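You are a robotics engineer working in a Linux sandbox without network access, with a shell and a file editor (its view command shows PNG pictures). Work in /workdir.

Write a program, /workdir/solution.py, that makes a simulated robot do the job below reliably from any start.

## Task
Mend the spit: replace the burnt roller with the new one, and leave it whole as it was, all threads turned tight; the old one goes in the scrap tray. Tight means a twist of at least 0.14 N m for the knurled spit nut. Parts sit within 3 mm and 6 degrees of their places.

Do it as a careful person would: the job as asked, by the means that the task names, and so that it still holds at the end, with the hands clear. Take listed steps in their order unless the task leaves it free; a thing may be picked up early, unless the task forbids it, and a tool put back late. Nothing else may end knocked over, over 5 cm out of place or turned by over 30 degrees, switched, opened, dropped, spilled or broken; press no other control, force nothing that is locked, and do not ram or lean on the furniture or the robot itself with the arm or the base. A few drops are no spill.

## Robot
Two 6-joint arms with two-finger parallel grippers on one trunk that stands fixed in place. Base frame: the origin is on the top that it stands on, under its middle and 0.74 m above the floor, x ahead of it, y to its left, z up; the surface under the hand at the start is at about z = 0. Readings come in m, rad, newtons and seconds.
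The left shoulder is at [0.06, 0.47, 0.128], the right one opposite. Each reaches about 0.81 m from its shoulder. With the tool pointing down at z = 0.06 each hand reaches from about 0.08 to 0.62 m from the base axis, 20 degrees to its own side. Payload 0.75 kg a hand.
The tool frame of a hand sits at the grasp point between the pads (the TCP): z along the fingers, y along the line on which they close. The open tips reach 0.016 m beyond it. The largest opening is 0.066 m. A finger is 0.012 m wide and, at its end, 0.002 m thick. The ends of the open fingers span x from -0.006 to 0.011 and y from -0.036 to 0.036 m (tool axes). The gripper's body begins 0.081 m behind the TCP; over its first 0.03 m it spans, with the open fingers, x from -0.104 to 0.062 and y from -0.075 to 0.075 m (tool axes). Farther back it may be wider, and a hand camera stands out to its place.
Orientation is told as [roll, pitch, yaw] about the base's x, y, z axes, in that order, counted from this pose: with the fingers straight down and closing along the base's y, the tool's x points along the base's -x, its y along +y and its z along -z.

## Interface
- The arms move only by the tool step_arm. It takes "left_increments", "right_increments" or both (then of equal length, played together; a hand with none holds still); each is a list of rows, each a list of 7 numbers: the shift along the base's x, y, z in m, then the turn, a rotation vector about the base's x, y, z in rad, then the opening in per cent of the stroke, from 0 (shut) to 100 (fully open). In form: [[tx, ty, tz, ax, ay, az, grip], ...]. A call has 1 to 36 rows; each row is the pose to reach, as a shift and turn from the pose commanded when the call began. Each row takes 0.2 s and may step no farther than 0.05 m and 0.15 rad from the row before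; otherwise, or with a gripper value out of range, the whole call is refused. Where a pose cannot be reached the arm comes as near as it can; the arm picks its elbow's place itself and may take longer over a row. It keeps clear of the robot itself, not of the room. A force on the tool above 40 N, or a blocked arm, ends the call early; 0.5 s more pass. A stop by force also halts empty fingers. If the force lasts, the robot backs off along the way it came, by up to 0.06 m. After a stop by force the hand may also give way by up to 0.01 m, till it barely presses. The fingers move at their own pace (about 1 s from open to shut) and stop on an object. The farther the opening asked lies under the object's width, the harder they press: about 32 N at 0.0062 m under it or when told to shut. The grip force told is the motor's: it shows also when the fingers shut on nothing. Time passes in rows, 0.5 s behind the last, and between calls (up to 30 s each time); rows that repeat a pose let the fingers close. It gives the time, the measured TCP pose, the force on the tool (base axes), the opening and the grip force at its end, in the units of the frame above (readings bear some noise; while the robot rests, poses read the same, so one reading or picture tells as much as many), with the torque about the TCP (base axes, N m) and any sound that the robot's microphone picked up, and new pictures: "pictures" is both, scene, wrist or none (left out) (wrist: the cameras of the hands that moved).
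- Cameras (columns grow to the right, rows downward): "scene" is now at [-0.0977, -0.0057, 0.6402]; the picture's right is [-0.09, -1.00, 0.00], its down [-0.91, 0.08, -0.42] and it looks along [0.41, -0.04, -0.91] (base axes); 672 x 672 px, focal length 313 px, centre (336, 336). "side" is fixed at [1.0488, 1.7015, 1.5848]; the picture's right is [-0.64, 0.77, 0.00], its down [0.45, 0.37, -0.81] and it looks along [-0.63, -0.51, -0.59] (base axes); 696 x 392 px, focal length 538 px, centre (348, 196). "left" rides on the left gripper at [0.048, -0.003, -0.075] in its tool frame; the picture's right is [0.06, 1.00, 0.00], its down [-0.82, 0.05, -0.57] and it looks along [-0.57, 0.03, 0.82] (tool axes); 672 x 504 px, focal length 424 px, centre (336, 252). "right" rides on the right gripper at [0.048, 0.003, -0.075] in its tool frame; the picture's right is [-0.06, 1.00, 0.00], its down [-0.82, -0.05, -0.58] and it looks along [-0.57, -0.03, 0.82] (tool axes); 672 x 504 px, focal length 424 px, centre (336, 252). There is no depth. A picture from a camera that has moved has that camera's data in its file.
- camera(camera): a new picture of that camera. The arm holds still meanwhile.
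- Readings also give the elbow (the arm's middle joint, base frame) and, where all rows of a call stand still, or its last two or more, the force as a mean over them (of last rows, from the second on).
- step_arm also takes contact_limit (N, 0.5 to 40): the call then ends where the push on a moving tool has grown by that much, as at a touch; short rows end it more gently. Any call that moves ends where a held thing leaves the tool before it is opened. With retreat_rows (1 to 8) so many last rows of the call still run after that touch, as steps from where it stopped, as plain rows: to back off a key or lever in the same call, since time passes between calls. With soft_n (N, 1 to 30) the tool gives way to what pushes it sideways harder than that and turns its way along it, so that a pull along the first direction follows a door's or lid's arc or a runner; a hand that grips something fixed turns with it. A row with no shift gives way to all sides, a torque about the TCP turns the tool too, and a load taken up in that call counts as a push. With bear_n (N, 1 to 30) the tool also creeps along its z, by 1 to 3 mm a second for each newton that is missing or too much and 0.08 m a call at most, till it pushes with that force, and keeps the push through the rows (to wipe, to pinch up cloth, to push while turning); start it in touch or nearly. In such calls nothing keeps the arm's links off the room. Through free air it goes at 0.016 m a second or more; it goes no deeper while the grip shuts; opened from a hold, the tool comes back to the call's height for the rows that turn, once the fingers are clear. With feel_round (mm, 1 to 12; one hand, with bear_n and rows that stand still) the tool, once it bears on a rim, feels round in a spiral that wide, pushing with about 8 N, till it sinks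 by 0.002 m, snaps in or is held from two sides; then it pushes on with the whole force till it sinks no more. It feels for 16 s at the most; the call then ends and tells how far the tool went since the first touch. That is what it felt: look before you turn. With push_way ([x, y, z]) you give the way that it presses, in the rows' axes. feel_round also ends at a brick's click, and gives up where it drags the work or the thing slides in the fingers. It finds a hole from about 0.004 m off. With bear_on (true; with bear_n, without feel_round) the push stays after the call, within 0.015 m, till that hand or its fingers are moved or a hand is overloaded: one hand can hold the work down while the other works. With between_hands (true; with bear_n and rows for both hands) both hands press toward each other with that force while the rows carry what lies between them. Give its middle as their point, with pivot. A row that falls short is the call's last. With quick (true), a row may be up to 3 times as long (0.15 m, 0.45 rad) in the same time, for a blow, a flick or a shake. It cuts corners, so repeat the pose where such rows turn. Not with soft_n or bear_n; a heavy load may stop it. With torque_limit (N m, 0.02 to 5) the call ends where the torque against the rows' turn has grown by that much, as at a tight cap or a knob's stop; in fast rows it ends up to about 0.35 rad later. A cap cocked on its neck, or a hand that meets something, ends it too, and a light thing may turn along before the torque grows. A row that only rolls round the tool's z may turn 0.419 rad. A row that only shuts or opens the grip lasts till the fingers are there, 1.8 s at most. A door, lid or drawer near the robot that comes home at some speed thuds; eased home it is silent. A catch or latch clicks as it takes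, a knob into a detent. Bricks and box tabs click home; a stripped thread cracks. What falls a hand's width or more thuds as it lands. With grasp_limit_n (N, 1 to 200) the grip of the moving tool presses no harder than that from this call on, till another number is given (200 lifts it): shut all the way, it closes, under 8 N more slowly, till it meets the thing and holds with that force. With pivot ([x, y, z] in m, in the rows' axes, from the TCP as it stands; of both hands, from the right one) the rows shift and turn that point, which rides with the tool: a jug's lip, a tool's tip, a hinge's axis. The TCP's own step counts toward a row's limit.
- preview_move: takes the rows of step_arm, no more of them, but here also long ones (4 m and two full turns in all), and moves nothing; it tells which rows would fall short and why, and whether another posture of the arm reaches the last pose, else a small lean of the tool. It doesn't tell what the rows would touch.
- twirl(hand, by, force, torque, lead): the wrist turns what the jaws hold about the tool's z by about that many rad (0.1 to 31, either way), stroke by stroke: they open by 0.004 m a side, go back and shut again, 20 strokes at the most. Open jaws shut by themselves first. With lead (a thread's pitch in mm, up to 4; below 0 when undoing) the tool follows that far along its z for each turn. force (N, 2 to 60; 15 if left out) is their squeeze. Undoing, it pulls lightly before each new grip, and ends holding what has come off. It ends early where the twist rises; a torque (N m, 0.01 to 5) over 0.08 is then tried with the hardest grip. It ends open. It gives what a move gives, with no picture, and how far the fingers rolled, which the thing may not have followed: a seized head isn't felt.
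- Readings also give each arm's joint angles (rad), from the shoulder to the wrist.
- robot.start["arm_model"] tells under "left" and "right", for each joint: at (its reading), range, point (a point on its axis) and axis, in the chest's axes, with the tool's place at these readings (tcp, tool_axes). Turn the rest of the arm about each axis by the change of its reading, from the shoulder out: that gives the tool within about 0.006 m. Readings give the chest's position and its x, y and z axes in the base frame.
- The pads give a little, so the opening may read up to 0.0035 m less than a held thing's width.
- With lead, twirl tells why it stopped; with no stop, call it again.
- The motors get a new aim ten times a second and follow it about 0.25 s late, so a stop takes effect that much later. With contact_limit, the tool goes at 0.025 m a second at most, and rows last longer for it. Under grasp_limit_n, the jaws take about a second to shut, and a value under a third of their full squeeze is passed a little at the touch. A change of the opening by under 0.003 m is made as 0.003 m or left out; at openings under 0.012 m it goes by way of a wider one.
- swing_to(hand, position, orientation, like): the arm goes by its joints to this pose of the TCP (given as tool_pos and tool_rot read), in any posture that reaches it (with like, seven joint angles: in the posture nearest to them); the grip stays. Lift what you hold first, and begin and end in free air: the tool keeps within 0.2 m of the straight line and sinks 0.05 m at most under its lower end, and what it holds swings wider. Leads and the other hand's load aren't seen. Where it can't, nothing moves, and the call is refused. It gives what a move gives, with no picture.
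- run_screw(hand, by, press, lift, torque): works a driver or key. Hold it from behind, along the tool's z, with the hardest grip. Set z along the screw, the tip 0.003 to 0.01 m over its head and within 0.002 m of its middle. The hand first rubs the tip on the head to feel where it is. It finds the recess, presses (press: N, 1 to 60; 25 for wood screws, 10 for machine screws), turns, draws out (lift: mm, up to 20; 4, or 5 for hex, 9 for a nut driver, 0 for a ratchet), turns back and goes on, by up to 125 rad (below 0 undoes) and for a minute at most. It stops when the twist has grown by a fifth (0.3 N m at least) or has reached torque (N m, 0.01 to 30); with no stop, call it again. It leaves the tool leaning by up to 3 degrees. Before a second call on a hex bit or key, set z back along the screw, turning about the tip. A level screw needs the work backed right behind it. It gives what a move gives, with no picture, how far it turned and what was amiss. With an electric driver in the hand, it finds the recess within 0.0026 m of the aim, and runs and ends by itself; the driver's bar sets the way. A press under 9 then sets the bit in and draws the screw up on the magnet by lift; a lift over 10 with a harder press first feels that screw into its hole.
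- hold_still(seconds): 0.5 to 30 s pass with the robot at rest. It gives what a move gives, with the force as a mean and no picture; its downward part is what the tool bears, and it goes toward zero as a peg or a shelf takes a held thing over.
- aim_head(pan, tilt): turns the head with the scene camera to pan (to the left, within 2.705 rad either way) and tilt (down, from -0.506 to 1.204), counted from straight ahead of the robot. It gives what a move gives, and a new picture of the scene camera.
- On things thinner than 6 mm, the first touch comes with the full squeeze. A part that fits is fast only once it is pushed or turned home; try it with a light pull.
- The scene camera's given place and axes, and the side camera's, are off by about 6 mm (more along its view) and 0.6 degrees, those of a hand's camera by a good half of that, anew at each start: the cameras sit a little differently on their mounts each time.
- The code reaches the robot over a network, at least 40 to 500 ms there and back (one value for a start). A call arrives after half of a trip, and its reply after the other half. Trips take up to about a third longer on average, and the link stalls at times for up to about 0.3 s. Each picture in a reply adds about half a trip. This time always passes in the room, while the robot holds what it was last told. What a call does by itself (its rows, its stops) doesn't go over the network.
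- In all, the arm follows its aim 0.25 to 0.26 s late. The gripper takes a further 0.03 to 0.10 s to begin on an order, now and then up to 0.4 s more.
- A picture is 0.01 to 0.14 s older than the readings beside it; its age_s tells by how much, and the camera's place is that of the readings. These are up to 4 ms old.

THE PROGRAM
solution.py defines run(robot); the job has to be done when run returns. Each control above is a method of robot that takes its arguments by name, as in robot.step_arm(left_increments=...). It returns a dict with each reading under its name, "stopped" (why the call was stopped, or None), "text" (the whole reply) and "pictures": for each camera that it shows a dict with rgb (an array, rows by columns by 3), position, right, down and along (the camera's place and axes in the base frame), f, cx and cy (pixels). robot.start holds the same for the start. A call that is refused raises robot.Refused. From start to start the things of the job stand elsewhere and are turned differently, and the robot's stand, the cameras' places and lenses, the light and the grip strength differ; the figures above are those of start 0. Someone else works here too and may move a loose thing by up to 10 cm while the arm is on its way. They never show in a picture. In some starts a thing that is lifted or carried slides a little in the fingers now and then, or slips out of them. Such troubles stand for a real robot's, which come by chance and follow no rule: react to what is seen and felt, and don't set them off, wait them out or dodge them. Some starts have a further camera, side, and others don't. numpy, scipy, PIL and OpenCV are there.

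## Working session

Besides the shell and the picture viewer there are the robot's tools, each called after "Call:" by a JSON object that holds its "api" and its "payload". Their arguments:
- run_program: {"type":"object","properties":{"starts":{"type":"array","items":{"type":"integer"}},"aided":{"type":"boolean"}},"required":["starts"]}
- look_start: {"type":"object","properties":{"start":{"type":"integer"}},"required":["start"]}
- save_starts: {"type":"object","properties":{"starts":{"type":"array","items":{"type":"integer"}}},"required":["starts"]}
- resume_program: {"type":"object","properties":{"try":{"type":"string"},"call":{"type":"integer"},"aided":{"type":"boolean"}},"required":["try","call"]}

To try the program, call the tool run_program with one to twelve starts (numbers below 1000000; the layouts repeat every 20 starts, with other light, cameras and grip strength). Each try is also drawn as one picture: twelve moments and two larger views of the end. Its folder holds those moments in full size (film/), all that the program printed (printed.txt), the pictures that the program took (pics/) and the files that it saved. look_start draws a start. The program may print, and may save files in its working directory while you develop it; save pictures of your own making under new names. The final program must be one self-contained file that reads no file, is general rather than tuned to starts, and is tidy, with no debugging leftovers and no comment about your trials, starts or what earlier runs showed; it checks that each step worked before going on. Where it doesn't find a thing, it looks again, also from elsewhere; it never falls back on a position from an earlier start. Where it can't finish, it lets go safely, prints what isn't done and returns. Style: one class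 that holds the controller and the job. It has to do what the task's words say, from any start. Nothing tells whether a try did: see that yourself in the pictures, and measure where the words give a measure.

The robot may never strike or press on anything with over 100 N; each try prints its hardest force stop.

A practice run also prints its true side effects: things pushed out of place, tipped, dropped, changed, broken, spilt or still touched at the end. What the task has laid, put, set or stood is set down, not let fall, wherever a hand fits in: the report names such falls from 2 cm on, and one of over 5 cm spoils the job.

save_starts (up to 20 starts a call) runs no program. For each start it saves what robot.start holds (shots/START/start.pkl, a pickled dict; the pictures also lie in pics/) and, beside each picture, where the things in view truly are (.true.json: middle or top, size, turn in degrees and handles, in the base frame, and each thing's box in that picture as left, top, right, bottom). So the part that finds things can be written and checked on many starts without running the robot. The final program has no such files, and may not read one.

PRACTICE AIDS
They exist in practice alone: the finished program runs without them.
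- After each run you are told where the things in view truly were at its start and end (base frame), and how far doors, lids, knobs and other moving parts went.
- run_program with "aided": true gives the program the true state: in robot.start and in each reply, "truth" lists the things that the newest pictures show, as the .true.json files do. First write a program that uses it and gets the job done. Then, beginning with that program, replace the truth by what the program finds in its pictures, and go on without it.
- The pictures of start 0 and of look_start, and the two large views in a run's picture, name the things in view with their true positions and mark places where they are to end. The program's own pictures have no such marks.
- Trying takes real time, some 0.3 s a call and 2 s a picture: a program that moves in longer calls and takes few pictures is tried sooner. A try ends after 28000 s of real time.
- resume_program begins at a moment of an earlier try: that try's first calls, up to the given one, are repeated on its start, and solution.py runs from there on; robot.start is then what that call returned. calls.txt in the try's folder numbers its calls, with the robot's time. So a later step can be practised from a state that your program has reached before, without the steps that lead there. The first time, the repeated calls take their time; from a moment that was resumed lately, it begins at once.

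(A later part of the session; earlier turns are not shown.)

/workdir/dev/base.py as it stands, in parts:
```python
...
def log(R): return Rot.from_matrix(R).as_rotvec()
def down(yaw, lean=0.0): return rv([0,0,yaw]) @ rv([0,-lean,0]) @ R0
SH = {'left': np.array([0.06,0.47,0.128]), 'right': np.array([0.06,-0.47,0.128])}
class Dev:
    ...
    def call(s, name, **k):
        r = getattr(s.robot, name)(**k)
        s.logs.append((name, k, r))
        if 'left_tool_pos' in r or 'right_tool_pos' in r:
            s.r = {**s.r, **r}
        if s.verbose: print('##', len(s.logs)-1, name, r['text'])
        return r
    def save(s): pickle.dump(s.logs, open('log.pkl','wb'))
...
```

Call:
{"api": "run_program", "payload": {"starts": [0], "aided": true}}

```text
start 0: the program ran to its end; ended at 74 s after 81 calls; force stops 0; side effects: none; picture: runs/002_start0/film.png
truly, at the start (base frame, m): spit stand middle [0.141, -0.096, 0.03], turned 69.0 degrees; spit spindle middle [0.141, -0.096, 0.121], turned 69.0 degrees; large roller middle [0.141, -0.096, 0.109], turned 69.0 degrees; new roller middle [0.124, 0.163, 0.026], turned 50.0 degrees; small roller middle [0.141, -0.096, 0.173], turned 69.0 degrees; end disc middle [0.141, -0.096, 0.193], turned 69.0 degrees; knurled spit nut middle [0.141, -0.096, 0.205], turned 69.0 degrees; spit end cap middle [0.141, -0.096, 0.225], turned 69.0 degrees; burnt roller middle [0.141, -0.096, 0.141], turned 69.0 degrees; cone spit scrap top [0.27, 0.128, 0.004], turned 51.0 degrees
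truly, at the end (base frame, m): spit stand middle [0.141, -0.096, 0.03], turned 69.0 degrees; spit spindle middle [0.141, -0.096, 0.121], turned 69.0 degrees; large roller middle [0.141, -0.096, 0.109], turned 69.0 degrees; new roller middle [0.124, 0.163, 0.026], turned 50.0 degrees; small roller middle [0.141, -0.096, 0.173], turned 69.0 degrees; end disc middle [0.141, -0.096, 0.193], turned 69.0 degrees; knurled spit nut middle [0.141, -0.096, 0.205], turned 69.0 degrees; spit end cap middle [0.141, -0.096, 0.225], turned 69.0 degrees; burnt roller middle [0.141, -0.096, 0.141], turned 69.0 degrees; cone spit scrap top [0.27, 0.128, 0.004], turned 51.0 degrees; roller board middle [0.126, 0.197, 0.01], turned 33.0 degrees; scrap tray middle [0.27, 0.128, 0.018], turned 51.0 degrees; cone spit leaflet middle [-0.226, 0.093, 0.133], turned 46.0 degrees
4   ] rerr_deg=[-0.04  0.83 -1.52] F=[2.3, 4.1, 6.3] T=[-0.28, 0.03, 0.05] w=0.066 gf=0.1 stop=None
    q [1.307, -0.279, 0.0, 1.576, 0.014, 1.848, -0.021]
[71] t=58.9 -1 right p=[ 0.1258 -0.2153  0.3132] err_mm=[ -8.8499 -89.9798  45.2   ] rerr_deg=[-0.04  0.83 -1.52] F=[1.4, 4.0, 5.5] T=[-0.26, 0.07, 0.0] w=0.066 gf=0.0 stop=None
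    q [1.307, -0.279, 0.0, 1.58, 0.014, 1.845, -0.021]
[72] t=59.7 -1 right p=[ 0.1257 -0.2158  0.3124] err_mm=[ -8.9499 -90.4798  45.4   ] rerr_deg=[-0.1   0.85 -1.52] F=[2.1, 4.7, 6.2] T=[-0.24, 0.07, 0.01] w=0.066 gf=0.2 stop=None
    q [1.307, -0.279, 0.0, 1.583, 0.014, 1.845, -0.021]
[73] t=60.5 -1 right p=[ 0.1256 -0.2154  0.3115] err_mm=[ -9.0499 -90.0798  45.5   ] rerr_deg=[-0.1   0.85 -1.52] F=[1.2, 4.1, 6.7] T=[-0.25, 0.07, 0.01] w=0.066 gf=0.1 stop=None
    q [1.309, -0.279, 0.0, 1.587, 0.014, 1.841, -0.019]
[74] t=61.3 1 right p=[ 0.1255 -0.2155  0.3113] err_mm=[ -9.1499 -90.1798  44.3   ] rerr_deg=[-0.1   0.85 -1.52] F=[2.2, 4.1, 5.4] T=[-0.22, 0.04, 0.01] w=0.066 gf=0.1 stop=None
    q [1.309, -0.279, 0.0, 1.587, 0.014, 1.841, -0.019]
[75] t=62.1 1 right p=[ 0.1255 -0.2155  0.3112] err_mm=[ -9.1499 -90.1798  43.2   ] rerr_deg=[-0.1   0.85 -1.52] F=[-0.4, 0.6, 0.3] T=[0.02, -0.04, 0.04] w=0.066 gf=0.0 stop=None
    q [1.309, -0.279, 0.0, 1.587, 0.014, 1.841, -0.019]
[76] t=62.9 1 right p=[ 0.1254 -0.2159  0.3113] err_mm=[ -9.2499 -90.5798  42.3   ] rerr_deg=[-0.21  0.87 -1.46] F=[-1.1, -2.5, -5.5] T=[0.27, -0.06, 0.02] w=0.066 gf=0.1 stop=None
    q [1.309, -0.279, 0.0, 1.587, 0.014, 1.843, -0.019]
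[77] t=63.7 1 right p=[ 0.1254 -0.2159  0.3115] err_mm=[ -9.2499 -90.5798  41.5   ] rerr_deg=[-0.21  0.87 -1.46] F=[-1.0, -2.5, -4.7] T=[0.26, -0.05, -0.02] w=0.066 gf=0.1 stop=None
    q [1.309, -0.279, 0.0, 1.587, 0.014, 1.843, -0.019]
[78] t=67.3  right p=[ 0.1257 -0.2159  0.3122] err_mm=[ -8.9499 -90.5798  42.2   ] rerr_deg=[-0.1   0.85 -1.58] F=[-1.7, -1.7, -3.7] T=[0.22, -0.05, -0.01] w=0.066 gf=0.1 stop=None
[79] t=70.9  left p=[0.1516 0.0983 0.2596] err_mm=[27.5999 75.5103  9.6   ] rerr_deg=[ 4.57  4.74 12.99] F=[-1.7, 6.7, -3.8] T=[0.29, 0.05, 0.0] w=0.066 gf=0.0 stop=None
[80] t=71.8  left p=[0.1517 0.0956 0.2599] err_mm=[ 19.2    132.2051  39.9   ] rerr_deg=[15.04  7.6  12.19] F=[-1.4, 4.1, -1.4] T=[0.3, 0.05, 0.01] w=0.066 gf=0.0 stop=None
[81] t=73.5  left p=[0.1484 0.1017 0.1456] err_mm=[ 17.3166 128.406   45.6   ] rerr_deg=[14.41  7.51 11.79] F=[0.3, -0.9, 4.6] T=[0.21, 0.05, 0.03] w=0.066 gf=0.0 stop=None
```

```bash
cd /workdir; ls runs/002_start0 runs/002_start0/pics; head -c 5000 runs/002_start0/printed.txt | tail -c 3500; echo ......; grep -n '^\[' runs/002_start0/printed.txt | head -12; head -8 runs/002_start0/calls.txt
```

```text
runs/002_start0:
calls.txt
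film
film.png
log.pkl
pics
printed.txt
solution.py

runs/002_start0/pics:
000_left.json
000_left.png
000_right.json
000_right.png
000_scene.json
000_scene.png
000_side.json
000_side.png
001_right.json
001_right.png
001_scene.json
001_scene.png
003_right.json
003_right.png
004_right.json
004_right.png
005_right.json
005_right.png
090_left.json
090_left.png
091_left.json
091_left.png
092_left.json
092_left.png
092_scene.json
092_scene.png
 [-0.9, -0.2, -1.4]
left_ft_torque: [0.05, -0.16, 0.0]
left_gripper_width: 0.066
left_grasp_force: 0.1
left_joint angles: [0.002, -0.335, 0.0, 1.585, -0.002, 1.901, 0.002]
left_elbow: [0.0179, 0.4699, 0.431]
right_tool_pos: [0.1246, -0.1912, 0.3291]
right_tool_rot: [0.012, 0.021, 1.318]
right_force: [2.7, 8.8, 8.1]
right_ft_torque: [-0.29, 0.01, -0.04]
right_gripper_width: 0.066
right_grasp_force: 0.0
right_joint angles: [1.335, -0.178, 0.0, 1.426, 0.014, 1.913, 0.021]
right_elbow: [0.0609, -0.4641, 0.4341]
right hand out of reach, approached as far as the arm can: row 12 (row 12: the arm would meet the robot's body; short by 0.003 m and 0.035 rad)
right joints allow a turn about the tool's z of: [2.967, -2.967]
chest position: [-0.0, 0.0001, 0.1278]
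chest axes: [[1.0, 0.0, 0.0], [0.0, 1.0, 0.0], [0.0, 0.0, 1.0]]
head pan, tilt: [-0.091, 1.141]
[1] t=3.0  right p=[ 0.1246 -0.1912  0.3291] err_mm=[ 4.767   2.5341 -0.9   ] rerr_deg=[-1.01  0.95 -2.27] F=[2.7, 8.8, 8.1] T=[-0.29, 0.01, -0.04] w=0.066 gf=0.0 stop=None
## 2 preview_move right hand would fall short: row 1 (row 1: the arm would meet the robot's body; short by 0.298 m and 0.0 rad; no clear posture reaches the last pose from here)
{'stopped': None, 'text': "right hand would fall short: row 1 (row 1: the arm would meet the robot's body; short by 0.298 m and 0.0 rad; no clear posture reaches the last pose from here)", 'right hand would fall short': "row 1 (row 1: the arm would meet the robot's body; short by 0.298 m and 0.0 rad; no clear posture reaches the last pose from here)", 'truth': [{'name': 'spit stand', 'centre': [0.141, -0.096, 0.03], 'size': [0.136, 0.136, 0.06], 'yaw': 69.0, 'tilt': 0, 'foot_top_z': [0.0, 0.06]}, {'name': 'spit spindle', 'centre': [0.141, -0.096, 0.121], 'size': [0.06, 0.06, 0.21], 'yaw': 69.0, 'tilt': 0, 'foot_top_z': [0.016, 0.226]}, {'name': 'large roller', 'centre': [0.141, -0.096, 0.109], 'size': [0.054, 0.054, 0.032], 'yaw': 69.0, 'tilt': 0, 'foot_top_z': [0.093, 0.125]}, {'name': 'new roller', 'centre': [0.124, 0.163, 0.026], 'size': [0.046, 0.046, 0.032], 'yaw': 50.0, 'tilt': 0, 'foot_top_z': [0.01, 0.042]}, {'name': 'small roller', 'centre': [0.141, -0.096, 0.173], 'size': [0.039, 0.039, 0.032], 'yaw': 69.0, 'tilt': 0, 'foot_top_z': [0.157, 0.189]}, {'name': 'end disc', 'centre': [0.141, -0.096, 0.193], 'size': [0.032, 0.034, 0.008], 'yaw': 69.0, 'tilt': 0, 'foot_top_z': [0.189, 0.197]}, {'name': 'knurled spit nut', 'centre': [0.141, -0.096, 0.205], 'size': [0.027, 0.028, 0.014], 'yaw': 69.0, 'tilt': 0, 'foot_top_z': [0.198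, 0.212]}, {'name': 'spit end cap', 'centre': [0.141, -0.096, 0.225], 'size': [0.018, 0.018, 0.023], 'yaw': 69.0, 'tilt': 0, 'foot_top_z': [0.213, 0.236]}, {'name': 'burnt roller', 'centre': [0.141, -0.096, 0.141], 'size': [0.046, 0.046, 0.032], 'yaw': 69.0, 'tilt': 0, 'foot_top_z': [0.125, 0.157]}, {'name': 'cone spit scrap', 'top': [0.27, 0.128, 0.004], 'size': [0.144, 0.114], 'yaw': 51.0}], 'pictures': {}}
[3] t=4.1  right p=[ 0.1246 -0.1862  0.3283] err_mm=[ -5.8165 -41.3329  28.3   ] rerr_deg=[ 0.27  0.64 -2.09] F=[-0.6, -4.2, -1.0] T=[-0.28, 0.01, -0.01] w=0.066 gf=0.0 stop=None
[4] t=5.0  right p=[ 0.1247 -0.1859  0.3281] err_mm=[-16.3 -89.9  48.1] rerr_deg=[ 0.27  0.64 -1.75] F=[0.4, -3.2, -0.6] T=[-0.29, 0.03, -0.03] w=0.066 gf=0.3 stop=None
[5] t=6.0  right p=[ 0.1193 -0.2092  0.3114] err_mm=[-15.3499 -83.8798  41.4   ] rerr_deg=[-0.79  0.89 -1.75] F=[2.9, 9.2, 6.9] T=[-0.26, 0.01, -0.03] w=0.066 gf=0.0 stop=None
[......
1:[{'name': 'spit stand', 'centre': [0.141, -0.096, 0.03], 'size': [0.136, 0.136, 0.06], 'yaw': 69.0, 'tilt': 0, 'foot_top_z': [0.0, 0.06]}, {'name': 'spit spindle', 'centre': [0.141, -0.096, 0.121], 'size': [0.06, 0.06, 0.21], 'yaw': 69.0, 'tilt': 0, 'foot_top_z': [0.016, 0.226]}, {'name': 'large roller', 'centre': [0.141, -0.096, 0.109], 'size': [0.054, 0.054, 0.032], 'yaw': 69.0, 'tilt': 0, 'foot_top_z': [0.093, 0.125]}, {'name': 'new roller', 'centre': [0.124, 0.163, 0.026], 'size': [0.046, 0.046, 0.032], 'yaw': 50.0, 'tilt': 0, 'foot_top_z': [0.01, 0.042]}, {'name': 'small roller', 'centre': [0.141, -0.096, 0.173], 'size': [0.039, 0.039, 0.032], 'yaw': 69.0, 'tilt': 0, 'foot_top_z': [0.157, 0.189]}, {'name': 'end disc', 'centre': [0.141, -0.096, 0.193], 'size': [0.032, 0.034, 0.008], 'yaw': 69.0, 'tilt': 0, 'foot_top_z': [0.189, 0.197]}, {'name':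 'knurled spit nut', 'centre': [0.141, -0.096, 0.205], 'size': [0.027, 0.028, 0.014], 'yaw': 69.0, 'tilt': 0, 'foot_top_z': [0.198, 0.212]}, {'name': 'spit end cap', 'centre': [0.141, -0.096, 0.225], 'size': [0.018, 0.018, 0.023], 'yaw': 69.0, 'tilt': 0, 'foot_top_z': [0.213, 0.236]}, {'name': 'burnt roller', 'centre': [0.141, -0.096, 0.141], 'size': [0.046, 0.046, 0.032], 'yaw': 69.0, 'tilt': 0, 'foot_top_z': [0.125, 0.157]}, {'name': 'cone spit scrap', 'top': [0.27, 0.128, 0.004], 'size': [0.144, 0.114], 'yaw': 51.0}]
24:[1] t=3.0  right p=[ 0.1246 -0.1912  0.3291] err_mm=[ 4.767   2.5341 -0.9   ] rerr_deg=[-1.01  0.95 -2.27] F=[2.7, 8.8, 8.1] T=[-0.29, 0.01, -0.04] w=0.066 gf=0.0 stop=None
27:[3] t=4.1  right p=[ 0.1246 -0.1862  0.3283] err_mm=[ -5.8165 -41.3329  28.3   ] rerr_deg=[ 0.27  0.64 -2.09] F=[-0.6, -4.2, -1.0] T=[-0.28, 0.01, -0.01] w=0.066 gf=0.0 stop=None
28:[4] t=5.0  right p=[ 0.1247 -0.1859  0.3281] err_mm=[-16.3 -89.9  48.1] rerr_deg=[ 0.27  0.64 -1.75] F=[0.4, -3.2, -0.6] T=[-0.29, 0.03, -0.03] w=0.066 gf=0.3 stop=None
29:[5] t=6.0  right p=[ 0.1193 -0.2092  0.3114] err_mm=[-15.3499 -83.8798  41.4   ] rerr_deg=[-0.79  0.89 -1.75] F=[2.9, 9.2, 6.9] T=[-0.26, 0.01, -0.03] w=0.066 gf=0.0 stop=None
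30:[6] t=6.9 1 right p=[ 0.1193 -0.2093  0.3109] err_mm=[-15.5616 -84.9571  40.9   ] rerr_deg=[-0.79  0.89 -1.75] F=[1.7, 7.8, 6.7] T=[-0.3, 0.04, -0.01] w=0.066 gf=0.1 stop=None
32:[7] t=7.7 1 right p=[ 0.1193 -0.2093  0.3108] err_mm=[-15.7732 -85.9344  40.8   ] rerr_deg=[-0.79  0.89 -1.75] F=[1.1, 5.2, 3.0] T=[-0.1, 0.0, -0.02] w=0.066 gf=0.1 stop=None
34:[8] t=8.5 1 right p=[ 0.1192 -0.2093  0.3109] err_mm=[-16.0849 -86.9118  40.9   ] rerr_deg=[-0.79  0.89 -1.75] F=[0.8, 0.6, -1.7] T=[-0.14, 0.01, -0.02] w=0.066 gf=0.0 stop=None
36:[9] t=9.3 1 right p=[ 0.1192 -0.2093  0.311 ] err_mm=[-16.2966 -87.8891  41.    ] rerr_deg=[-0.68  0.86 -1.75] F=[0.1, 0.7, -1.9] T=[-0.08, -0.02, 0.01] w=0.066 gf=0.1 stop=None
38:[10] t=10.1 1 right p=[ 0.1192 -0.2092  0.3112] err_mm=[-16.5082 -88.7665  41.2   ] rerr_deg=[-0.68  0.86 -1.75] F=[0.9, 1.3, -1.3] T=[-0.1, -0.03, -0.03] w=0.066 gf=0.1 stop=None
40:[11] t=10.9 1 right p=[ 0.1192 -0.2092  0.3113] err_mm=[-16.7199 -89.7438  41.3   ] rerr_deg=[-0.68  0.86 -1.7 ] F=[0.1, -0.8, -1.6] T=[-0.22, 0.07, -0.01] w=0.066 gf=0.2 stop=None
42:[12] t=11.7 1 right p=[ 0.1192 -0.2091  0.3114] err_mm=[-16.9316 -90.6212  41.4   ] rerr_deg=[-0.63  0.85 -1.7 ] F=[-0.8, -2.7, -4.5] T=[-0.2, -0.03, -0.02] w=0.066 gf=0.1 stop=None
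1 3.0 s step_arm
2 3.2 s preview_move
3 4.1 s step_arm
4 5.0 s step_arm
5 6.0 s step_arm
6 6.9 s step_arm
7 7.7 s step_arm
8 8.5 s step_arm
```

View /workdir/runs/002_start0/film.png

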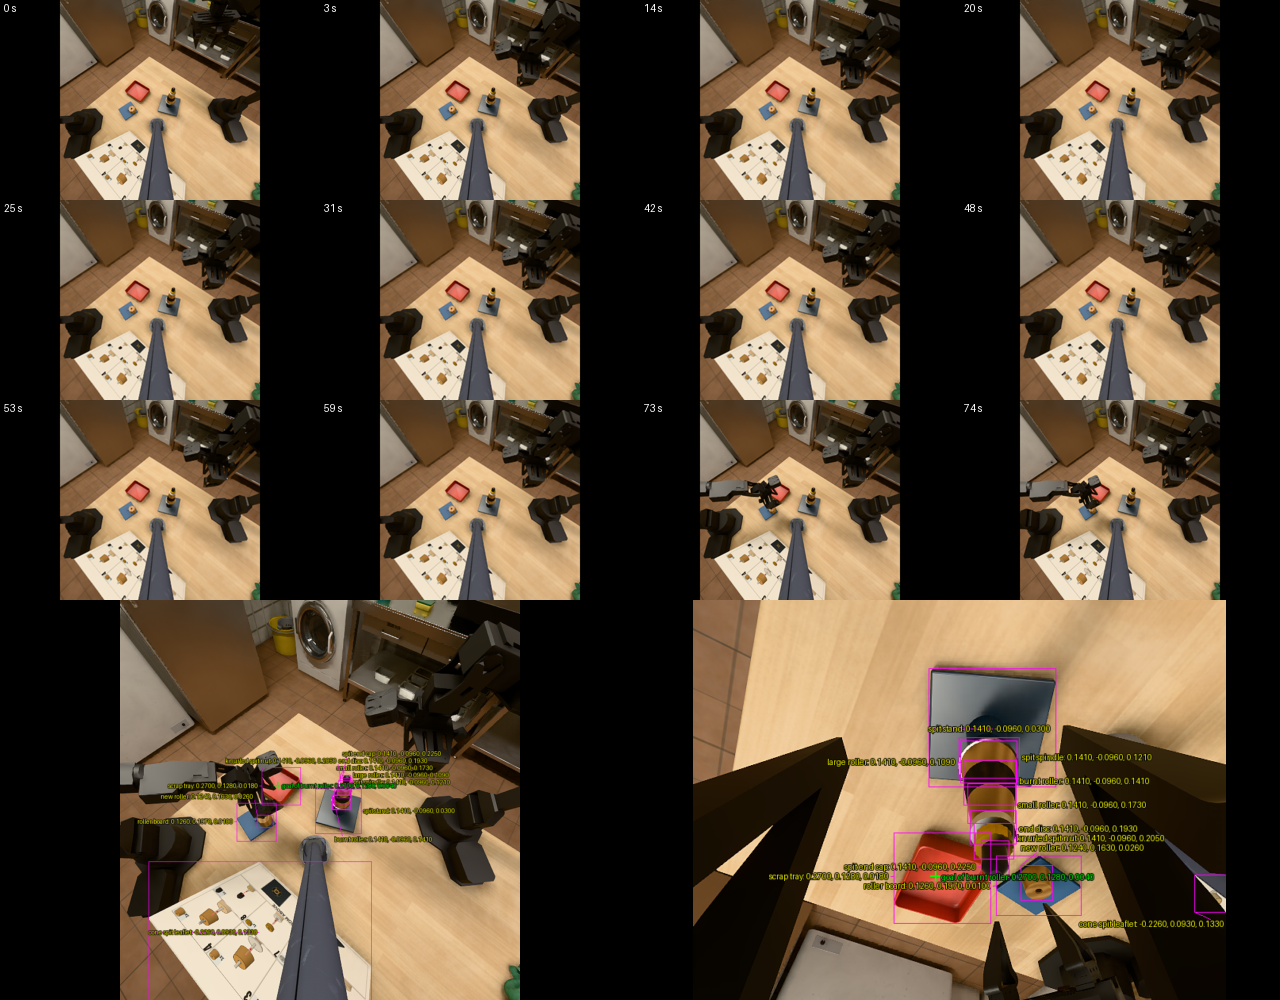

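```bash
cd /workdir && cat > dev/e2.py <<'EOF'
import re, json
def run(robot):
    d = Dev(robot)
    h='right'
    c,C = d.cmd[h]
    out=[]
    def row(p,yaw): return [float(x) for x in [*(np.array(p)-c),0,0,yaw,100]]
    first=True
    for z in (0.03,0.2,0.28):
        for azd in (-70,-45,-20,0):
            line=[]
            for yawd in range(-90,240,30):
                a=np.radians(azd); yaw=np.radians(yawd)
                u=np.array([np.cos(a),np.sin(a),0])
                rows=[row([0.33,-0.25,0.25],yaw/2),row([0.33,-0.25,z],yaw),row(0.27*u+[0,0,z],yaw),row(0.02*u+[0,0,z],yaw)]
                try:
                    t=robot.preview_move(right_increments=rows)['text']
                except robot.Refused as e:
                    t='REF '+str(e)
                out.append((z,azd,yawd,t))
                m=re.findall(r'row (\d+): ([^;]*); short by ([\d.]+) m and ([\d.]+)',t)
                line.append(f"{yawd}:"+('/'.join(f"r{a}{b[-4:]}{float(c_)+0.02:.3f}" for a,b,c_,e in m) or t[:20]))
            print(z,azd,' '.join(line))
    json.dump(out,open('out.json','w'))
EOF
cat dev/base.py dev/e2.py > solution.py
```

```text
(no output)
```

Call:
{"api": "run_program", "payload": {"starts": [0]}}

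```text
start 0: the program ran to its end; ended at 12 s after 132 calls; force stops 0; side effects: none; picture: runs/003_start0/film.png
truly, at the start (base frame, m): spit stand middle [0.141, -0.096, 0.03], turned 69.0 degrees; spit spindle middle [0.141, -0.096, 0.121], turned 69.0 degrees; large roller middle [0.141, -0.096, 0.109], turned 69.0 degrees; new roller middle [0.124, 0.163, 0.026], turned 50.0 degrees; small roller middle [0.141, -0.096, 0.173], turned 69.0 degrees; end disc middle [0.141, -0.096, 0.193], turned 69.0 degrees; knurled spit nut middle [0.141, -0.096, 0.205], turned 69.0 degrees; spit end cap middle [0.141, -0.096, 0.225], turned 69.0 degrees; burnt roller middle [0.141, -0.096, 0.141], turned 69.0 degrees; cone spit scrap top [0.27, 0.128, 0.004], turned 51.0 degrees
truly, at the end (base frame, m): spit stand middle [0.141, -0.096, 0.03], turned 69.0 degrees; spit spindle middle [0.141, -0.096, 0.121], turned 69.0 degrees; large roller middle [0.141, -0.096, 0.109], turned 69.0 degrees; new roller middle [0.124, 0.163, 0.026], turned 50.0 degrees; small roller middle [0.141, -0.096, 0.173], turned 69.0 degrees; end disc middle [0.141, -0.096, 0.193], turned 69.0 degrees; knurled spit nut middle [0.141, -0.096, 0.205], turned 69.0 degrees; spit end cap middle [0.141, -0.096, 0.225], turned 69.0 degrees; burnt roller middle [0.141, -0.096, 0.141], turned 69.0 degrees; cone spit scrap top [0.27, 0.128, 0.004], turned 51.0 degrees
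0.03 -70 -90:r3body0.042 -60:r3body0.040 -30:r3body0.041 0:r3body0.041 30:r3body0.039 60:r3body0.037 90:r3body0.039 120:r3body0.040 150:r3body0.039 180:r3body0.041 210:r3body0.041
0.03 -45 -90:r4body0.200 -60:r4body0.197 -30:r4body0.197 0:r4body0.196 30:r4body0.194 60:r4body0.195 90:r4body0.196 120:r4body0.194 150:r4body0.196 180:r4body0.197 210:r4body0.198
0.03 -20 -90:r4body0.171 -60:r4body0.170 -30:r4body0.169 0:r4body0.167 30:r4body0.167 60:r4body0.168 90:r4body0.169 120:r4body0.166 150:r4body0.167 180:r4body0.169 210:r4body0.169
0.03 0 -90:r4body0.173 -60:r4body0.173 -30:r4body0.173 0:r4body0.173 30:r4body0.171 60:r4body0.172 90:r4body0.170 120:r4body0.170 150:r4body0.171 180:r4body0.173 210:r4body0.173
0.2 -70 -90:r3body0.042 -60:r3body0.042 -30:r3body0.041 0:r3body0.039 30:r3body0.040 60:r3body0.039 90:r3body0.039 120:r3body0.041 150:r3body0.039 180:r3body0.041 210:r3body0.041
0.2 -45 -90:r4body0.200 -60:r4body0.197 -30:r4body0.198 0:r4body0.197 30:r4body0.196 60:r4body0.194 90:r4body0.196 120:r4body0.196 150:r4body0.196 180:r4body0.197 210:r4body0.198
0.2 -20 -90:r4body0.171 -60:r4body0.169 -30:r4body0.170 0:r4body0.169 30:r4body0.168 60:r4body0.166 90:r4body0.169 120:r4body0.166 150:r4body0.167 180:r4body0.169 210:r4body0.169
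0.2 0 -90:r4body0.173 -60:r4body0.173 -30:r4body0.173 0:r4body0.172 30:r4body0.170 60:r4body0.171 90:r4body0.170 120:r4body0.170 150:r4body0.171 180:r4body0.173 210:r4body0.173
0.28 -70 -90:r3body0.042 -60:r3body0.042 -30:r3body0.041 0:r3body0.039 30:r3body0.040 60:r3body0.039 90:r3body0.039 120:r3body0.041 150:r3body0.039 180:r3body0.041 210:r3body0.041
0.28 -45 -90:r4body0.200 -60:r4body0.197 -30:r4body0.198 0:r4body0.197 30:r4body0.196 60:r4body0.194 90:r4body0.196 120:r4body0.196 150:r4body0.196 180:r4body0.197 210:r4body0.198
0.28 -20 -90:r4body0.171 -60:r4body0.169 -30:r4body0.170 0:r4body0.169 30:r4body0.168 60:r4body0.166 90:r4body0.169 120:r4body0.166 150:r4body0.167 180:r4body0.169 210:r4body0.169
0.28 0 -90:r3der)0.052 -60:r3der)0.047 -30:r3der)0.045 0:r3der)0.045 30:r3der)0.045 60:r3der)0.046 90:r3der)0.051 120:r3der)0.048 150:r3der)0.050 180:r3der)0.050 210:r3der)0.050
```

```bash
cd /workdir && cat > dev/e3.py <<'EOF'
import re, json
def run(robot):
    d = Dev(robot)
    for h,sg in (('right',1),('left',-1)):
        c,C = d.cmd[h]
        def row(az,r,z,lean=0):
            a=np.radians(az)*sg
            p=SH[h]*[1,1,0]+[r*np.cos(a),r*np.sin(a),z]
            return [float(x) for x in [*(p-c),*log(down(a,lean)@C.T),100]]
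        for r,z,lean in ((0.2,0.25,0),(0.3,0.05,0),(0.3,0.25,0),(0.38,0.25,0),(0.38,0.14,0),(0.45,0.2,0),(0.55,0.03,0),(0.38,0.2,1.5),(0.55,0.2,1.5)):
          for tgt in ((70,75,78,81,85,90),(-60,-75,-78,-81,-85,-90)):
            rows=[row(40*np.sign(tgt[0]),r,z,lean)]+[row(a,r,z,lean) for a in tgt]
            try: t=robot.preview_move(**{h+'_increments':rows})['text']
            except robot.Refused as e: t='REF '+str(e)
            print(h,r,z,lean,tgt[0],t)
    h='right'
    for p,yaw in (([0.141,-0.096,0.28],0.0),([0.141,-0.096,0.28],1.3),([0.117,-0.088,0.28],0.0),([0.075,-0.2,0.28],0.5),([0.0,-0.25,0.33],0.5)):
        try:
            r=d.call('swing_to',hand=h,position=p,orientation=[0,0,yaw]); print(p,yaw,r['right_tool_pos'],r['right_tool_rot'],r['right_joint angles'],r['stopped'])
        except robot.Refused as e: print(p,yaw,'REF',e)
EOF
cat dev/base.py dev/e3.py > solution.py; python3 - <<'EOF'
import pickle
L=pickle.load(open('/workdir/runs/002_start0/log.pkl','rb'))
for i in (79,80,81): print([l for l in L[i][2]['text'].split('\n') if 'left' in l and ('joint' in l or 'reach' in l)])
EOF
```

```text
['left_joint angles: [1.335, -0.241, 0.0, 1.81, -0.016, 1.068, 0.157]', "left hand out of reach, approached as far as the arm can: row 15 (row 15: the arm would meet the robot's body; short by 0.019 m and 0.07 rad)", "left joints allow a turn about the tool's z of: [0.349, -2.793]"]
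['left_joint angles: [1.337, -0.239, 0.0, 1.808, -0.014, 1.058, 0.152]', "left hand out of reach, approached as far as the arm can: row 1 (row 1: the arm would meet the robot's body; short by 0.021 m and 0.07 rad)", "left joints allow a turn about the tool's z of: [0.0, -2.793]"]
['left_joint angles: [1.339, -0.192, 0.0, 2.157, -0.012, 0.648, 0.152]', "left joints allow a turn about the tool's z of: [3.142, -2.793]"]
```

Call:
{"api": "run_program", "payload": {"starts": [0]}}

```text
start 0: the program ran to its end; ended at 4 s after 41 calls; force stops 0; side effects: none; picture: runs/004_start0/film.png
truly, at the start (base frame, m): spit stand middle [0.141, -0.096, 0.03], turned 69.0 degrees; spit spindle middle [0.141, -0.096, 0.121], turned 69.0 degrees; large roller middle [0.141, -0.096, 0.109], turned 69.0 degrees; new roller middle [0.124, 0.163, 0.026], turned 50.0 degrees; small roller middle [0.141, -0.096, 0.173], turned 69.0 degrees; end disc middle [0.141, -0.096, 0.193], turned 69.0 degrees; knurled spit nut middle [0.141, -0.096, 0.205], turned 69.0 degrees; spit end cap middle [0.141, -0.096, 0.225], turned 69.0 degrees; burnt roller middle [0.141, -0.096, 0.141], turned 69.0 degrees; cone spit scrap top [0.27, 0.128, 0.004], turned 51.0 degrees
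truly, at the end (base frame, m): spit stand middle [0.141, -0.096, 0.03], turned 69.0 degrees; spit spindle middle [0.141, -0.096, 0.121], turned 69.0 degrees; large roller middle [0.141, -0.096, 0.109], turned 69.0 degrees; new roller middle [0.124, 0.163, 0.026], turned 50.0 degrees; small roller middle [0.141, -0.096, 0.173], turned 69.0 degrees; end disc middle [0.141, -0.096, 0.193], turned 69.0 degrees; knurled spit nut middle [0.141, -0.096, 0.205], turned 69.0 degrees; spit end cap middle [0.141, -0.096, 0.225], turned 69.0 degrees; burnt roller middle [0.141, -0.096, 0.141], turned 69.0 degrees; cone spit scrap top [0.27, 0.128, 0.004], turned 51.0 degrees
bot's body; short by 0.009 m and 0.017 rad; no clear posture reaches the last pose from here; it does with the tool turned by [0.0, 0.524, 0.0] rad about the base axes)
left 0.38 0.14 0 -60 left hand would fall short: row 3, 4, 5, 6, 7 (row 3: the arm would meet the robot's body; short by 0.064 m and 0.175 rad; no clear posture reaches the last pose from here)
left 0.45 0.2 0 70 left hand would fall short: row 4, 5, 6, 7 (row 4: the arm would meet the robot's body; short by 0.01 m and 0.017 rad; no clear posture reaches the last pose from here)
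left 0.45 0.2 0 -60 left hand would fall short: row 3, 4, 5, 6, 7 (row 3: the arm would meet the robot's body; short by 0.075 m and 0.175 rad; no clear posture reaches the last pose from here)
left 0.55 0.03 0 70 left hand would fall short: row 4, 5, 6, 7 (row 4: the arm would meet the robot's body; short by 0.012 m and 0.017 rad; no clear posture reaches the last pose from here)
left 0.55 0.03 0 -60 left hand would fall short: row 3, 4, 5, 6, 7 (row 3: the arm would meet the robot's body; short by 0.093 m and 0.175 rad; no clear posture reaches the last pose from here)
left 0.38 0.2 1.5 70 left hand would fall short: row 4, 5, 6, 7 (row 4: the arm would meet the robot's body; short by 0.007 m and 0.017 rad; no clear posture reaches the last pose from here; it does with the tool turned by [0.0, 0.017, -0.262] rad about the base axes)
left 0.38 0.2 1.5 -60 left hand would fall short: row 3, 4, 5, 6, 7 (row 3: the arm would meet the robot's body; short by 0.062 m and 0.175 rad; no clear posture reaches the last pose from here; it does with the tool turned by [0.0, 0.035, 0.524] rad about the base axes)
left 0.55 0.2 1.5 70 left hand would fall short: row 1, 2, 3, 4, 5, 6, 7 (row 1: the arm can't take that pose from this posture; short by 0.102 m and 0.401 rad; no clear posture reaches the last pose from here; it does with the tool turned by [0.0, 0.035, -0.524] rad about the base axes)
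left 0.55 0.2 1.5 -60 left hand would fall short: row 1, 2, 3, 4, 5, 6, 7 (row 1: the arm can't take that pose from this posture; short by 0.102 m and 0.401 rad; no clear posture reaches the last pose from here)
[0.141, -0.096, 0.28] 0.0 REF it found no way there; nothing moved
[0.141, -0.096, 0.28] 1.3 REF it found no way there; nothing moved
[0.117, -0.088, 0.28] 0.0 REF it found no way there; nothing moved
[0.075, -0.2, 0.28] 0.5 REF it found no way there; nothing moved
[0.0, -0.25, 0.33] 0.5 REF it found no way there; nothing moved
```

```bash
cd /workdir; sed -e "s/hand would fall short://; s/the arm would meet the robot's body/BODY/; s/no clear posture reaches the last pose from here/NOPOST/; s/rad about the base axes//" runs/004_start0/printed.txt | cut -c1-200
```

```text
right 0.2 0.25 0 70 right  row 4, 5, 6, 7 (row 4: BODY; short by 0.004 m and 0.017 rad; NOPOST; it does with the tool turned by [0.0, 0.262, 0.0] )
right 0.2 0.25 0 -60 right  row 3, 4, 5, 6, 7 (row 3: BODY; short by 0.038 m and 0.192 rad; NOPOST; it does with the tool turned by [0.0, 0.524, 0.0] )
right 0.3 0.05 0 70 right  row 4, 5, 6, 7 (row 4: BODY; short by 0.005 m and 0.017 rad; NOPOST; it does with the tool turned by [0.0, 0.524, 0.0] )
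right 0.3 0.05 0 -60 right  row 3, 4, 5, 6, 7 (row 3: BODY; short by 0.053 m and 0.192 rad; NOPOST)
right 0.3 0.25 0 70 right  row 4, 5, 6, 7 (row 4: BODY; short by 0.005 m and 0.017 rad; NOPOST; it does with the tool turned by [0.0, 0.524, 0.0] )
right 0.3 0.25 0 -60 right  row 3, 4, 5, 6, 7 (row 3: BODY; short by 0.054 m and 0.192 rad; NOPOST)
right 0.38 0.25 0 70 right  row 4, 5, 6, 7 (row 4: BODY; short by 0.006 m and 0.017 rad; NOPOST; it does with the tool turned by [0.0, 0.524, 0.0] )
right 0.38 0.25 0 -60 right  row 3, 4, 5, 6, 7 (row 3: BODY; short by 0.065 m and 0.175 rad; NOPOST)
right 0.38 0.14 0 70 right  row 4, 5, 6, 7 (row 4: BODY; short by 0.006 m and 0.017 rad; NOPOST; it does with the tool turned by [0.0, 0.524, 0.0] )
right 0.38 0.14 0 -60 right  row 3, 4, 5, 6, 7 (row 3: BODY; short by 0.065 m and 0.175 rad; NOPOST)
right 0.45 0.2 0 70 right  row 4, 5, 6, 7 (row 4: BODY; short by 0.009 m and 0.017 rad; NOPOST)
right 0.45 0.2 0 -60 right  row 3, 4, 5, 6, 7 (row 3: BODY; short by 0.078 m and 0.175 rad; NOPOST)
right 0.55 0.03 0 70 right  row 4, 5, 6, 7 (row 4: BODY; short by 0.011 m and 0.017 rad; NOPOST)
right 0.55 0.03 0 -60 right  row 3, 4, 5, 6, 7 (row 3: BODY; short by 0.094 m and 0.175 rad; NOPOST)
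right 0.38 0.2 1.5 70 right  row 1, 2, 3, 4, 5, 6, 7 (row 1: joint 4, 6 at its end (1 is at the shoulder); short by 0.007 m and 0.052 rad; NOPOST; it does with the tool turned by [0.0, 0.017, 0.262] )
right 0.38 0.2 1.5 -60 right  row 1, 2, 3, 4, 5, 6, 7 (row 1: joint 4, 6 at its end (1 is at the shoulder); short by 0.037 m and 0.105 rad; NOPOST; it does with the tool turned by [0.0, 0.035, -0.524]
right 0.55 0.2 1.5 70 right  row 1, 2, 3, 4, 5, 6, 7 (row 1: joint 6 at its end (1 is at the shoulder); short by 0.02 m and 0.122 rad; NOPOST; it does with the tool turned by [0.0, 0.035, 0.524] )
right 0.55 0.2 1.5 -60 right  row 1, 2, 3, 4, 5, 6, 7 (row 1: the arm can't take that pose from this posture; short by 0.147 m and 0.367 rad; NOPOST)
left 0.2 0.25 0 70 left  row 4, 5, 6, 7 (row 4: BODY; short by 0.005 m and 0.035 rad; NOPOST; it does with the tool turned by [0.0, 0.262, 0.0] )
left 0.2 0.25 0 -60 left  row 3, 4, 5, 6, 7 (row 3: BODY; short by 0.034 m and 0.175 rad; NOPOST; it does with the tool turned by [0.0, 0.524, 0.0] )
left 0.3 0.05 0 70 left  row 4, 5, 6, 7 (row 4: BODY; short by 0.007 m and 0.017 rad; NOPOST; it does with the tool turned by [0.0, 0.524, 0.0] )
left 0.3 0.05 0 -60 left  row 3, 4, 5, 6, 7 (row 3: BODY; short by 0.05 m and 0.175 rad; NOPOST)
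left 0.3 0.25 0 70 left  row 4, 5, 6, 7 (row 4: BODY; short by 0.007 m and 0.017 rad; NOPOST; it does with the tool turned by [0.0, 0.524, 0.0] )
left 0.3 0.25 0 -60 left  row 3, 4, 5, 6, 7 (row 3: BODY; short by 0.05 m and 0.175 rad; NOPOST)
left 0.38 0.25 0 70 left  row 4, 5, 6, 7 (row 4: BODY; short by 0.009 m and 0.017 rad; NOPOST; it does with the tool turned by [0.0, 0.524, 0.0] )
left 0.38 0.25 0 -60 left  row 3, 4, 5, 6, 7 (row 3: BODY; short by 0.064 m and 0.175 rad; NOPOST)
left 0.38 0.14 0 70 left  row 4, 5, 6, 7 (row 4: BODY; short by 0.009 m and 0.017 rad; NOPOST; it does with the tool turned by [0.0, 0.524, 0.0] )
left 0.38 0.14 0 -60 left  row 3, 4, 5, 6, 7 (row 3: BODY; short by 0.064 m and 0.175 rad; NOPOST)
left 0.45 0.2 0 70 left  row 4, 5, 6, 7 (row 4: BODY; short by 0.01 m and 0.017 rad; NOPOST)
left 0.45 0.2 0 -60 left  row 3, 4, 5, 6, 7 (row 3: BODY; short by 0.075 m and 0.175 rad; NOPOST)
left 0.55 0.03 0 70 left  row 4, 5, 6, 7 (row 4: BODY; short by 0.012 m and 0.017 rad; NOPOST)
left 0.55 0.03 0 -60 left  row 3, 4, 5, 6, 7 (row 3: BODY; short by 0.093 m and 0.175 rad; NOPOST)
left 0.38 0.2 1.5 70 left  row 4, 5, 6, 7 (row 4: BODY; short by 0.007 m and 0.017 rad; NOPOST; it does with the tool turned by [0.0, 0.017, -0.262] )
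left 0.38 0.2 1.5 -60 left  row 3, 4, 5, 6, 7 (row 3: BODY; short by 0.062 m and 0.175 rad; NOPOST; it does with the tool turned by [0.0, 0.035, 0.524] )
left 0.55 0.2 1.5 70 left  row 1, 2, 3, 4, 5, 6, 7 (row 1: the arm can't take that pose from this posture; short by 0.102 m and 0.401 rad; NOPOST; it does with the tool turned by [0.0, 0.035, -0.524] 
left 0.55 0.2 1.5 -60 left  row 1, 2, 3, 4, 5, 6, 7 (row 1: the arm can't take that pose from this posture; short by 0.102 m and 0.401 rad; NOPOST)
[0.141, -0.096, 0.28] 0.0 REF it found no way there; nothing moved
[0.141, -0.096, 0.28] 1.3 REF it found no way there; nothing moved
[0.117, -0.088, 0.28] 0.0 REF it found no way there; nothing moved
[0.075, -0.2, 0.28] 0.5 REF it found no way there; nothing moved
[0.0, -0.25, 0.33] 0.5 REF it found no way there; nothing moved
```

```bash
cd /workdir; python3 - <<'EOF'
import pickle, numpy as np
L=pickle.load(open('/workdir/runs/002_start0/log.pkl','rb'))
p0=np.array(L[5][2]['right_tool_pos']); c=np.zeros(3)
for i in range(6,78):
    n,k,r=L[i]; c+=np.array(k['right_increments'][-1][:3])
    if i<30 or i>=54: print(i,(c*1e3).round(1),((np.array(r['right_tool_pos'])-p0)*1e3).round(1),r['right_force'],r['right_joint angles'])
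from PIL import Image
W=Image.new('RGB',(1344,504))
W.paste(Image.open('runs/002_start0/pics/003_right.png'),(0,0)); W.paste(Image.open('runs/002_start0/pics/092_left.png'),(672,0)); W.save('v/a.png')
EOF
```

```text
6 [0.2 1.  0. ] [ 0.  -0.1 -0.5] [1.7, 7.8, 6.7] [1.337, -0.258, 0.0, 1.567, 0.014, 1.85, 0.014]
7 [0.4 2.  0. ] [ 0.  -0.1 -0.6] [1.1, 5.2, 3.0] [1.337, -0.258, 0.0, 1.567, 0.014, 1.85, 0.014]
8 [0.6 2.9 0. ] [-0.1 -0.1 -0.5] [0.8, 0.6, -1.7] [1.339, -0.258, 0.0, 1.567, 0.014, 1.848, 0.014]
9 [0.8 3.9 0. ] [-0.1 -0.1 -0.4] [0.1, 0.7, -1.9] [1.339, -0.258, 0.0, 1.567, 0.014, 1.848, 0.014]
10 [1.1 4.9 0. ] [-0.1  0.  -0.2] [0.9, 1.3, -1.3] [1.339, -0.258, 0.0, 1.567, 0.014, 1.848, 0.014]
11 [1.3 5.9 0. ] [-0.1  0.  -0.1] [0.1, -0.8, -1.6] [1.339, -0.258, 0.0, 1.567, 0.014, 1.848, 0.014]
12 [1.5 6.8 0. ] [-0.1  0.1  0. ] [-0.8, -2.7, -4.5] [1.339, -0.258, 0.0, 1.567, 0.014, 1.848, 0.014]
13 [1.7 7.8 0. ] [0.  0.1 0.3] [-2.1, -2.6, -4.6] [1.339, -0.258, 0.0, 1.566, 0.014, 1.848, 0.014]
14 [1.5 6.8 0. ] [0.  0.2 0.5] [-0.2, -1.1, -3.0] [1.339, -0.258, 0.0, 1.566, 0.014, 1.848, 0.014]
15 [1.3 5.9 0. ] [0.1 0.2 0.6] [0.8, 2.2, 2.9] [1.339, -0.258, 0.0, 1.566, 0.014, 1.848, 0.012]
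16 [1.1 4.9 0. ] [0.1 0.2 0.5] [0.8, 3.9, 5.2] [1.339, -0.258, 0.0, 1.566, 0.014, 1.848, 0.012]
17 [0.8 3.9 0. ] [0.1 0.2 0.5] [0.4, 4.9, 2.9] [1.337, -0.258, 0.0, 1.566, 0.014, 1.848, 0.012]
18 [0.6 2.9 0. ] [0.2 0.1 0.5] [0.9, 6.0, 4.7] [1.337, -0.26, 0.0, 1.566, 0.014, 1.848, 0.01]
19 [0.4 2.  0. ] [ 0.4 -0.2  0.2] [1.3, 9.0, 6.5] [1.337, -0.26, 0.0, 1.567, 0.014, 1.848, 0.01]
20 [0.2 1.  0. ] [ 0.6 -0.3 -0.3] [1.5, 9.4, 6.2] [1.335, -0.26, 0.0, 1.569, 0.014, 1.848, 0.009]
21 [0. 0. 0.] [ 0.2 -1.7 -0.9] [1.8, 9.0, 6.2] [1.335, -0.264, 0.0, 1.574, 0.014, 1.848, 0.009]
22 [-0.2 -1.   0. ] [ 0.4 -2.  -0.9] [2.6, 8.8, 5.5] [1.335, -0.265, 0.0, 1.576, 0.014, 1.848, 0.009]
23 [-0.4 -2.   0. ] [-0.1 -3.8 -0.8] [2.3, 9.3, 7.9] [1.333, -0.271, 0.0, 1.581, 0.014, 1.848, 0.009]
24 [-0.6 -2.9  0. ] [-0.3 -5.   0. ] [2.1, 8.6, 7.0] [1.333, -0.276, 0.0, 1.583, 0.014, 1.848, 0.009]
25 [-0.8 -3.9  0. ] [-0.4 -5.5 -0.5] [3.4, 8.5, 6.5] [1.333, -0.278, 0.0, 1.587, 0.014, 1.848, 0.009]
26 [-0.6 -2.9  0. ] [-0.4 -5.6 -0.8] [2.1, 8.1, 6.4] [1.333, -0.278, 0.0, 1.587, 0.014, 1.848, 0.009]
27 [-0.4 -2.   0. ] [-0.4 -5.7 -0.9] [1.7, 4.1, 0.5] [1.335, -0.278, 0.0, 1.588, 0.014, 1.848, 0.009]
28 [-0.2 -1.   0. ] [-0.5 -5.7 -0.8] [1.5, 1.3, -1.0] [1.335, -0.278, 0.0, 1.588, 0.014, 1.848, 0.009]
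29 [0. 0. 0.] [-0.5 -5.7 -0.7] [-0.5, 0.3, -3.1] [1.335, -0.278, 0.0, 1.587, 0.014, 1.848, 0.009]
54 [0. 0. 1.] [ 6.7 -6.8  1.8] [-0.4, -1.0, -3.1] [1.306, -0.279, 0.0, 1.58, 0.014, 1.848, -0.021]
55 [0. 0. 2.] [ 6.5 -7.1  1.9] [-0.2, -3.0, -6.0] [1.307, -0.279, 0.0, 1.58, 0.014, 1.85, -0.021]
56 [0. 0. 3.] [ 6.5 -7.1  2.1] [0.5, -3.9, -6.2] [1.307, -0.279, 0.0, 1.578, 0.014, 1.85, -0.021]
57 [0. 0. 4.] [ 6.3 -8.   3.9] [-0.3, -4.3, -7.2] [1.307, -0.279, 0.0, 1.573, 0.014, 1.857, -0.021]
58 [0. 0. 5.] [ 6.2 -8.1  5.1] [-2.1, -4.8, -7.8] [1.307, -0.279, 0.0, 1.569, 0.014, 1.861, -0.021]
59 [0. 0. 6.] [ 6.2 -8.   5.3] [-1.1, -5.5, -7.6] [1.307, -0.279, 0.0, 1.567, 0.014, 1.861, -0.021]
60 [0. 0. 7.] [ 6.2 -8.4  6.7] [-1.6, -5.9, -9.2] [1.307, -0.279, 0.0, 1.562, 0.014, 1.866, -0.021]
61 [0. 0. 8.] [ 6.1 -8.6  7.1] [-1.4, -4.8, -8.3] [1.307, -0.279, 0.0, 1.56, 0.014, 1.868, -0.021]
62 [0. 0. 7.] [ 5.9 -8.1  8.4] [-1.5, -6.2, -8.5] [1.307, -0.279, 0.0, 1.557, 0.014, 1.869, -0.021]
63 [0. 0. 6.] [ 5.9 -8.1  8.6] [-2.0, -4.4, -5.2] [1.307, -0.279, 0.0, 1.557, 0.014, 1.869, -0.021]
64 [0. 0. 5.] [ 6.  -7.9  8.7] [0.7, 2.9, 4.5] [1.307, -0.279, 0.0, 1.557, 0.014, 1.868, -0.021]
65 [0. 0. 4.] [ 6.  -7.9  8.5] [0.4, 1.1, 2.9] [1.307, -0.279, 0.0, 1.557, 0.014, 1.868, -0.021]
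66 [0. 0. 3.] [ 6.2 -7.6  7.9] [1.1, 4.3, 5.8] [1.307, -0.279, 0.0, 1.559, 0.014, 1.864, -0.021]
67 [0. 0. 2.] [ 6.3 -7.3  5.8] [1.8, 3.9, 5.6] [1.307, -0.279, 0.0, 1.566, 0.014, 1.859, -0.021]
68 [0. 0. 1.] [ 6.  -7.1  4.7] [0.8, 5.0, 6.8] [1.307, -0.279, 0.0, 1.571, 0.014, 1.854, -0.021]
69 [0. 0. 0.] [ 6.1 -7.   4.5] [1.0, 4.0, 5.9] [1.307, -0.279, 0.0, 1.571, 0.014, 1.854, -0.021]
70 [ 0.  0. -1.] [ 6.3 -6.4  3. ] [2.3, 4.1, 6.3] [1.307, -0.279, 0.0, 1.576, 0.014, 1.848, -0.021]
71 [ 0.  0. -2.] [ 6.5 -6.1  1.8] [1.4, 4.0, 5.5] [1.307, -0.279, 0.0, 1.58, 0.014, 1.845, -0.021]
72 [ 0.  0. -3.] [ 6.4 -6.6  1. ] [2.1, 4.7, 6.2] [1.307, -0.279, 0.0, 1.583, 0.014, 1.845, -0.021]
73 [ 0.  0. -4.] [ 6.3 -6.2  0.1] [1.2, 4.1, 6.7] [1.309, -0.279, 0.0, 1.587, 0.014, 1.841, -0.019]
74 [ 0.  0. -3.] [ 6.2 -6.3 -0.1] [2.2, 4.1, 5.4] [1.309, -0.279, 0.0, 1.587, 0.014, 1.841, -0.019]
75 [ 0.  0. -2.] [ 6.2 -6.3 -0.2] [-0.4, 0.6, 0.3] [1.309, -0.279, 0.0, 1.587, 0.014, 1.841, -0.019]
76 [ 0.  0. -1.] [ 6.1 -6.7 -0.1] [-1.1, -2.5, -5.5] [1.309, -0.279, 0.0, 1.587, 0.014, 1.843, -0.019]
77 [0. 0. 0.] [ 6.1 -6.7  0.1] [-1.0, -2.5, -4.7] [1.309, -0.279, 0.0, 1.587, 0.014, 1.843, -0.019]
```

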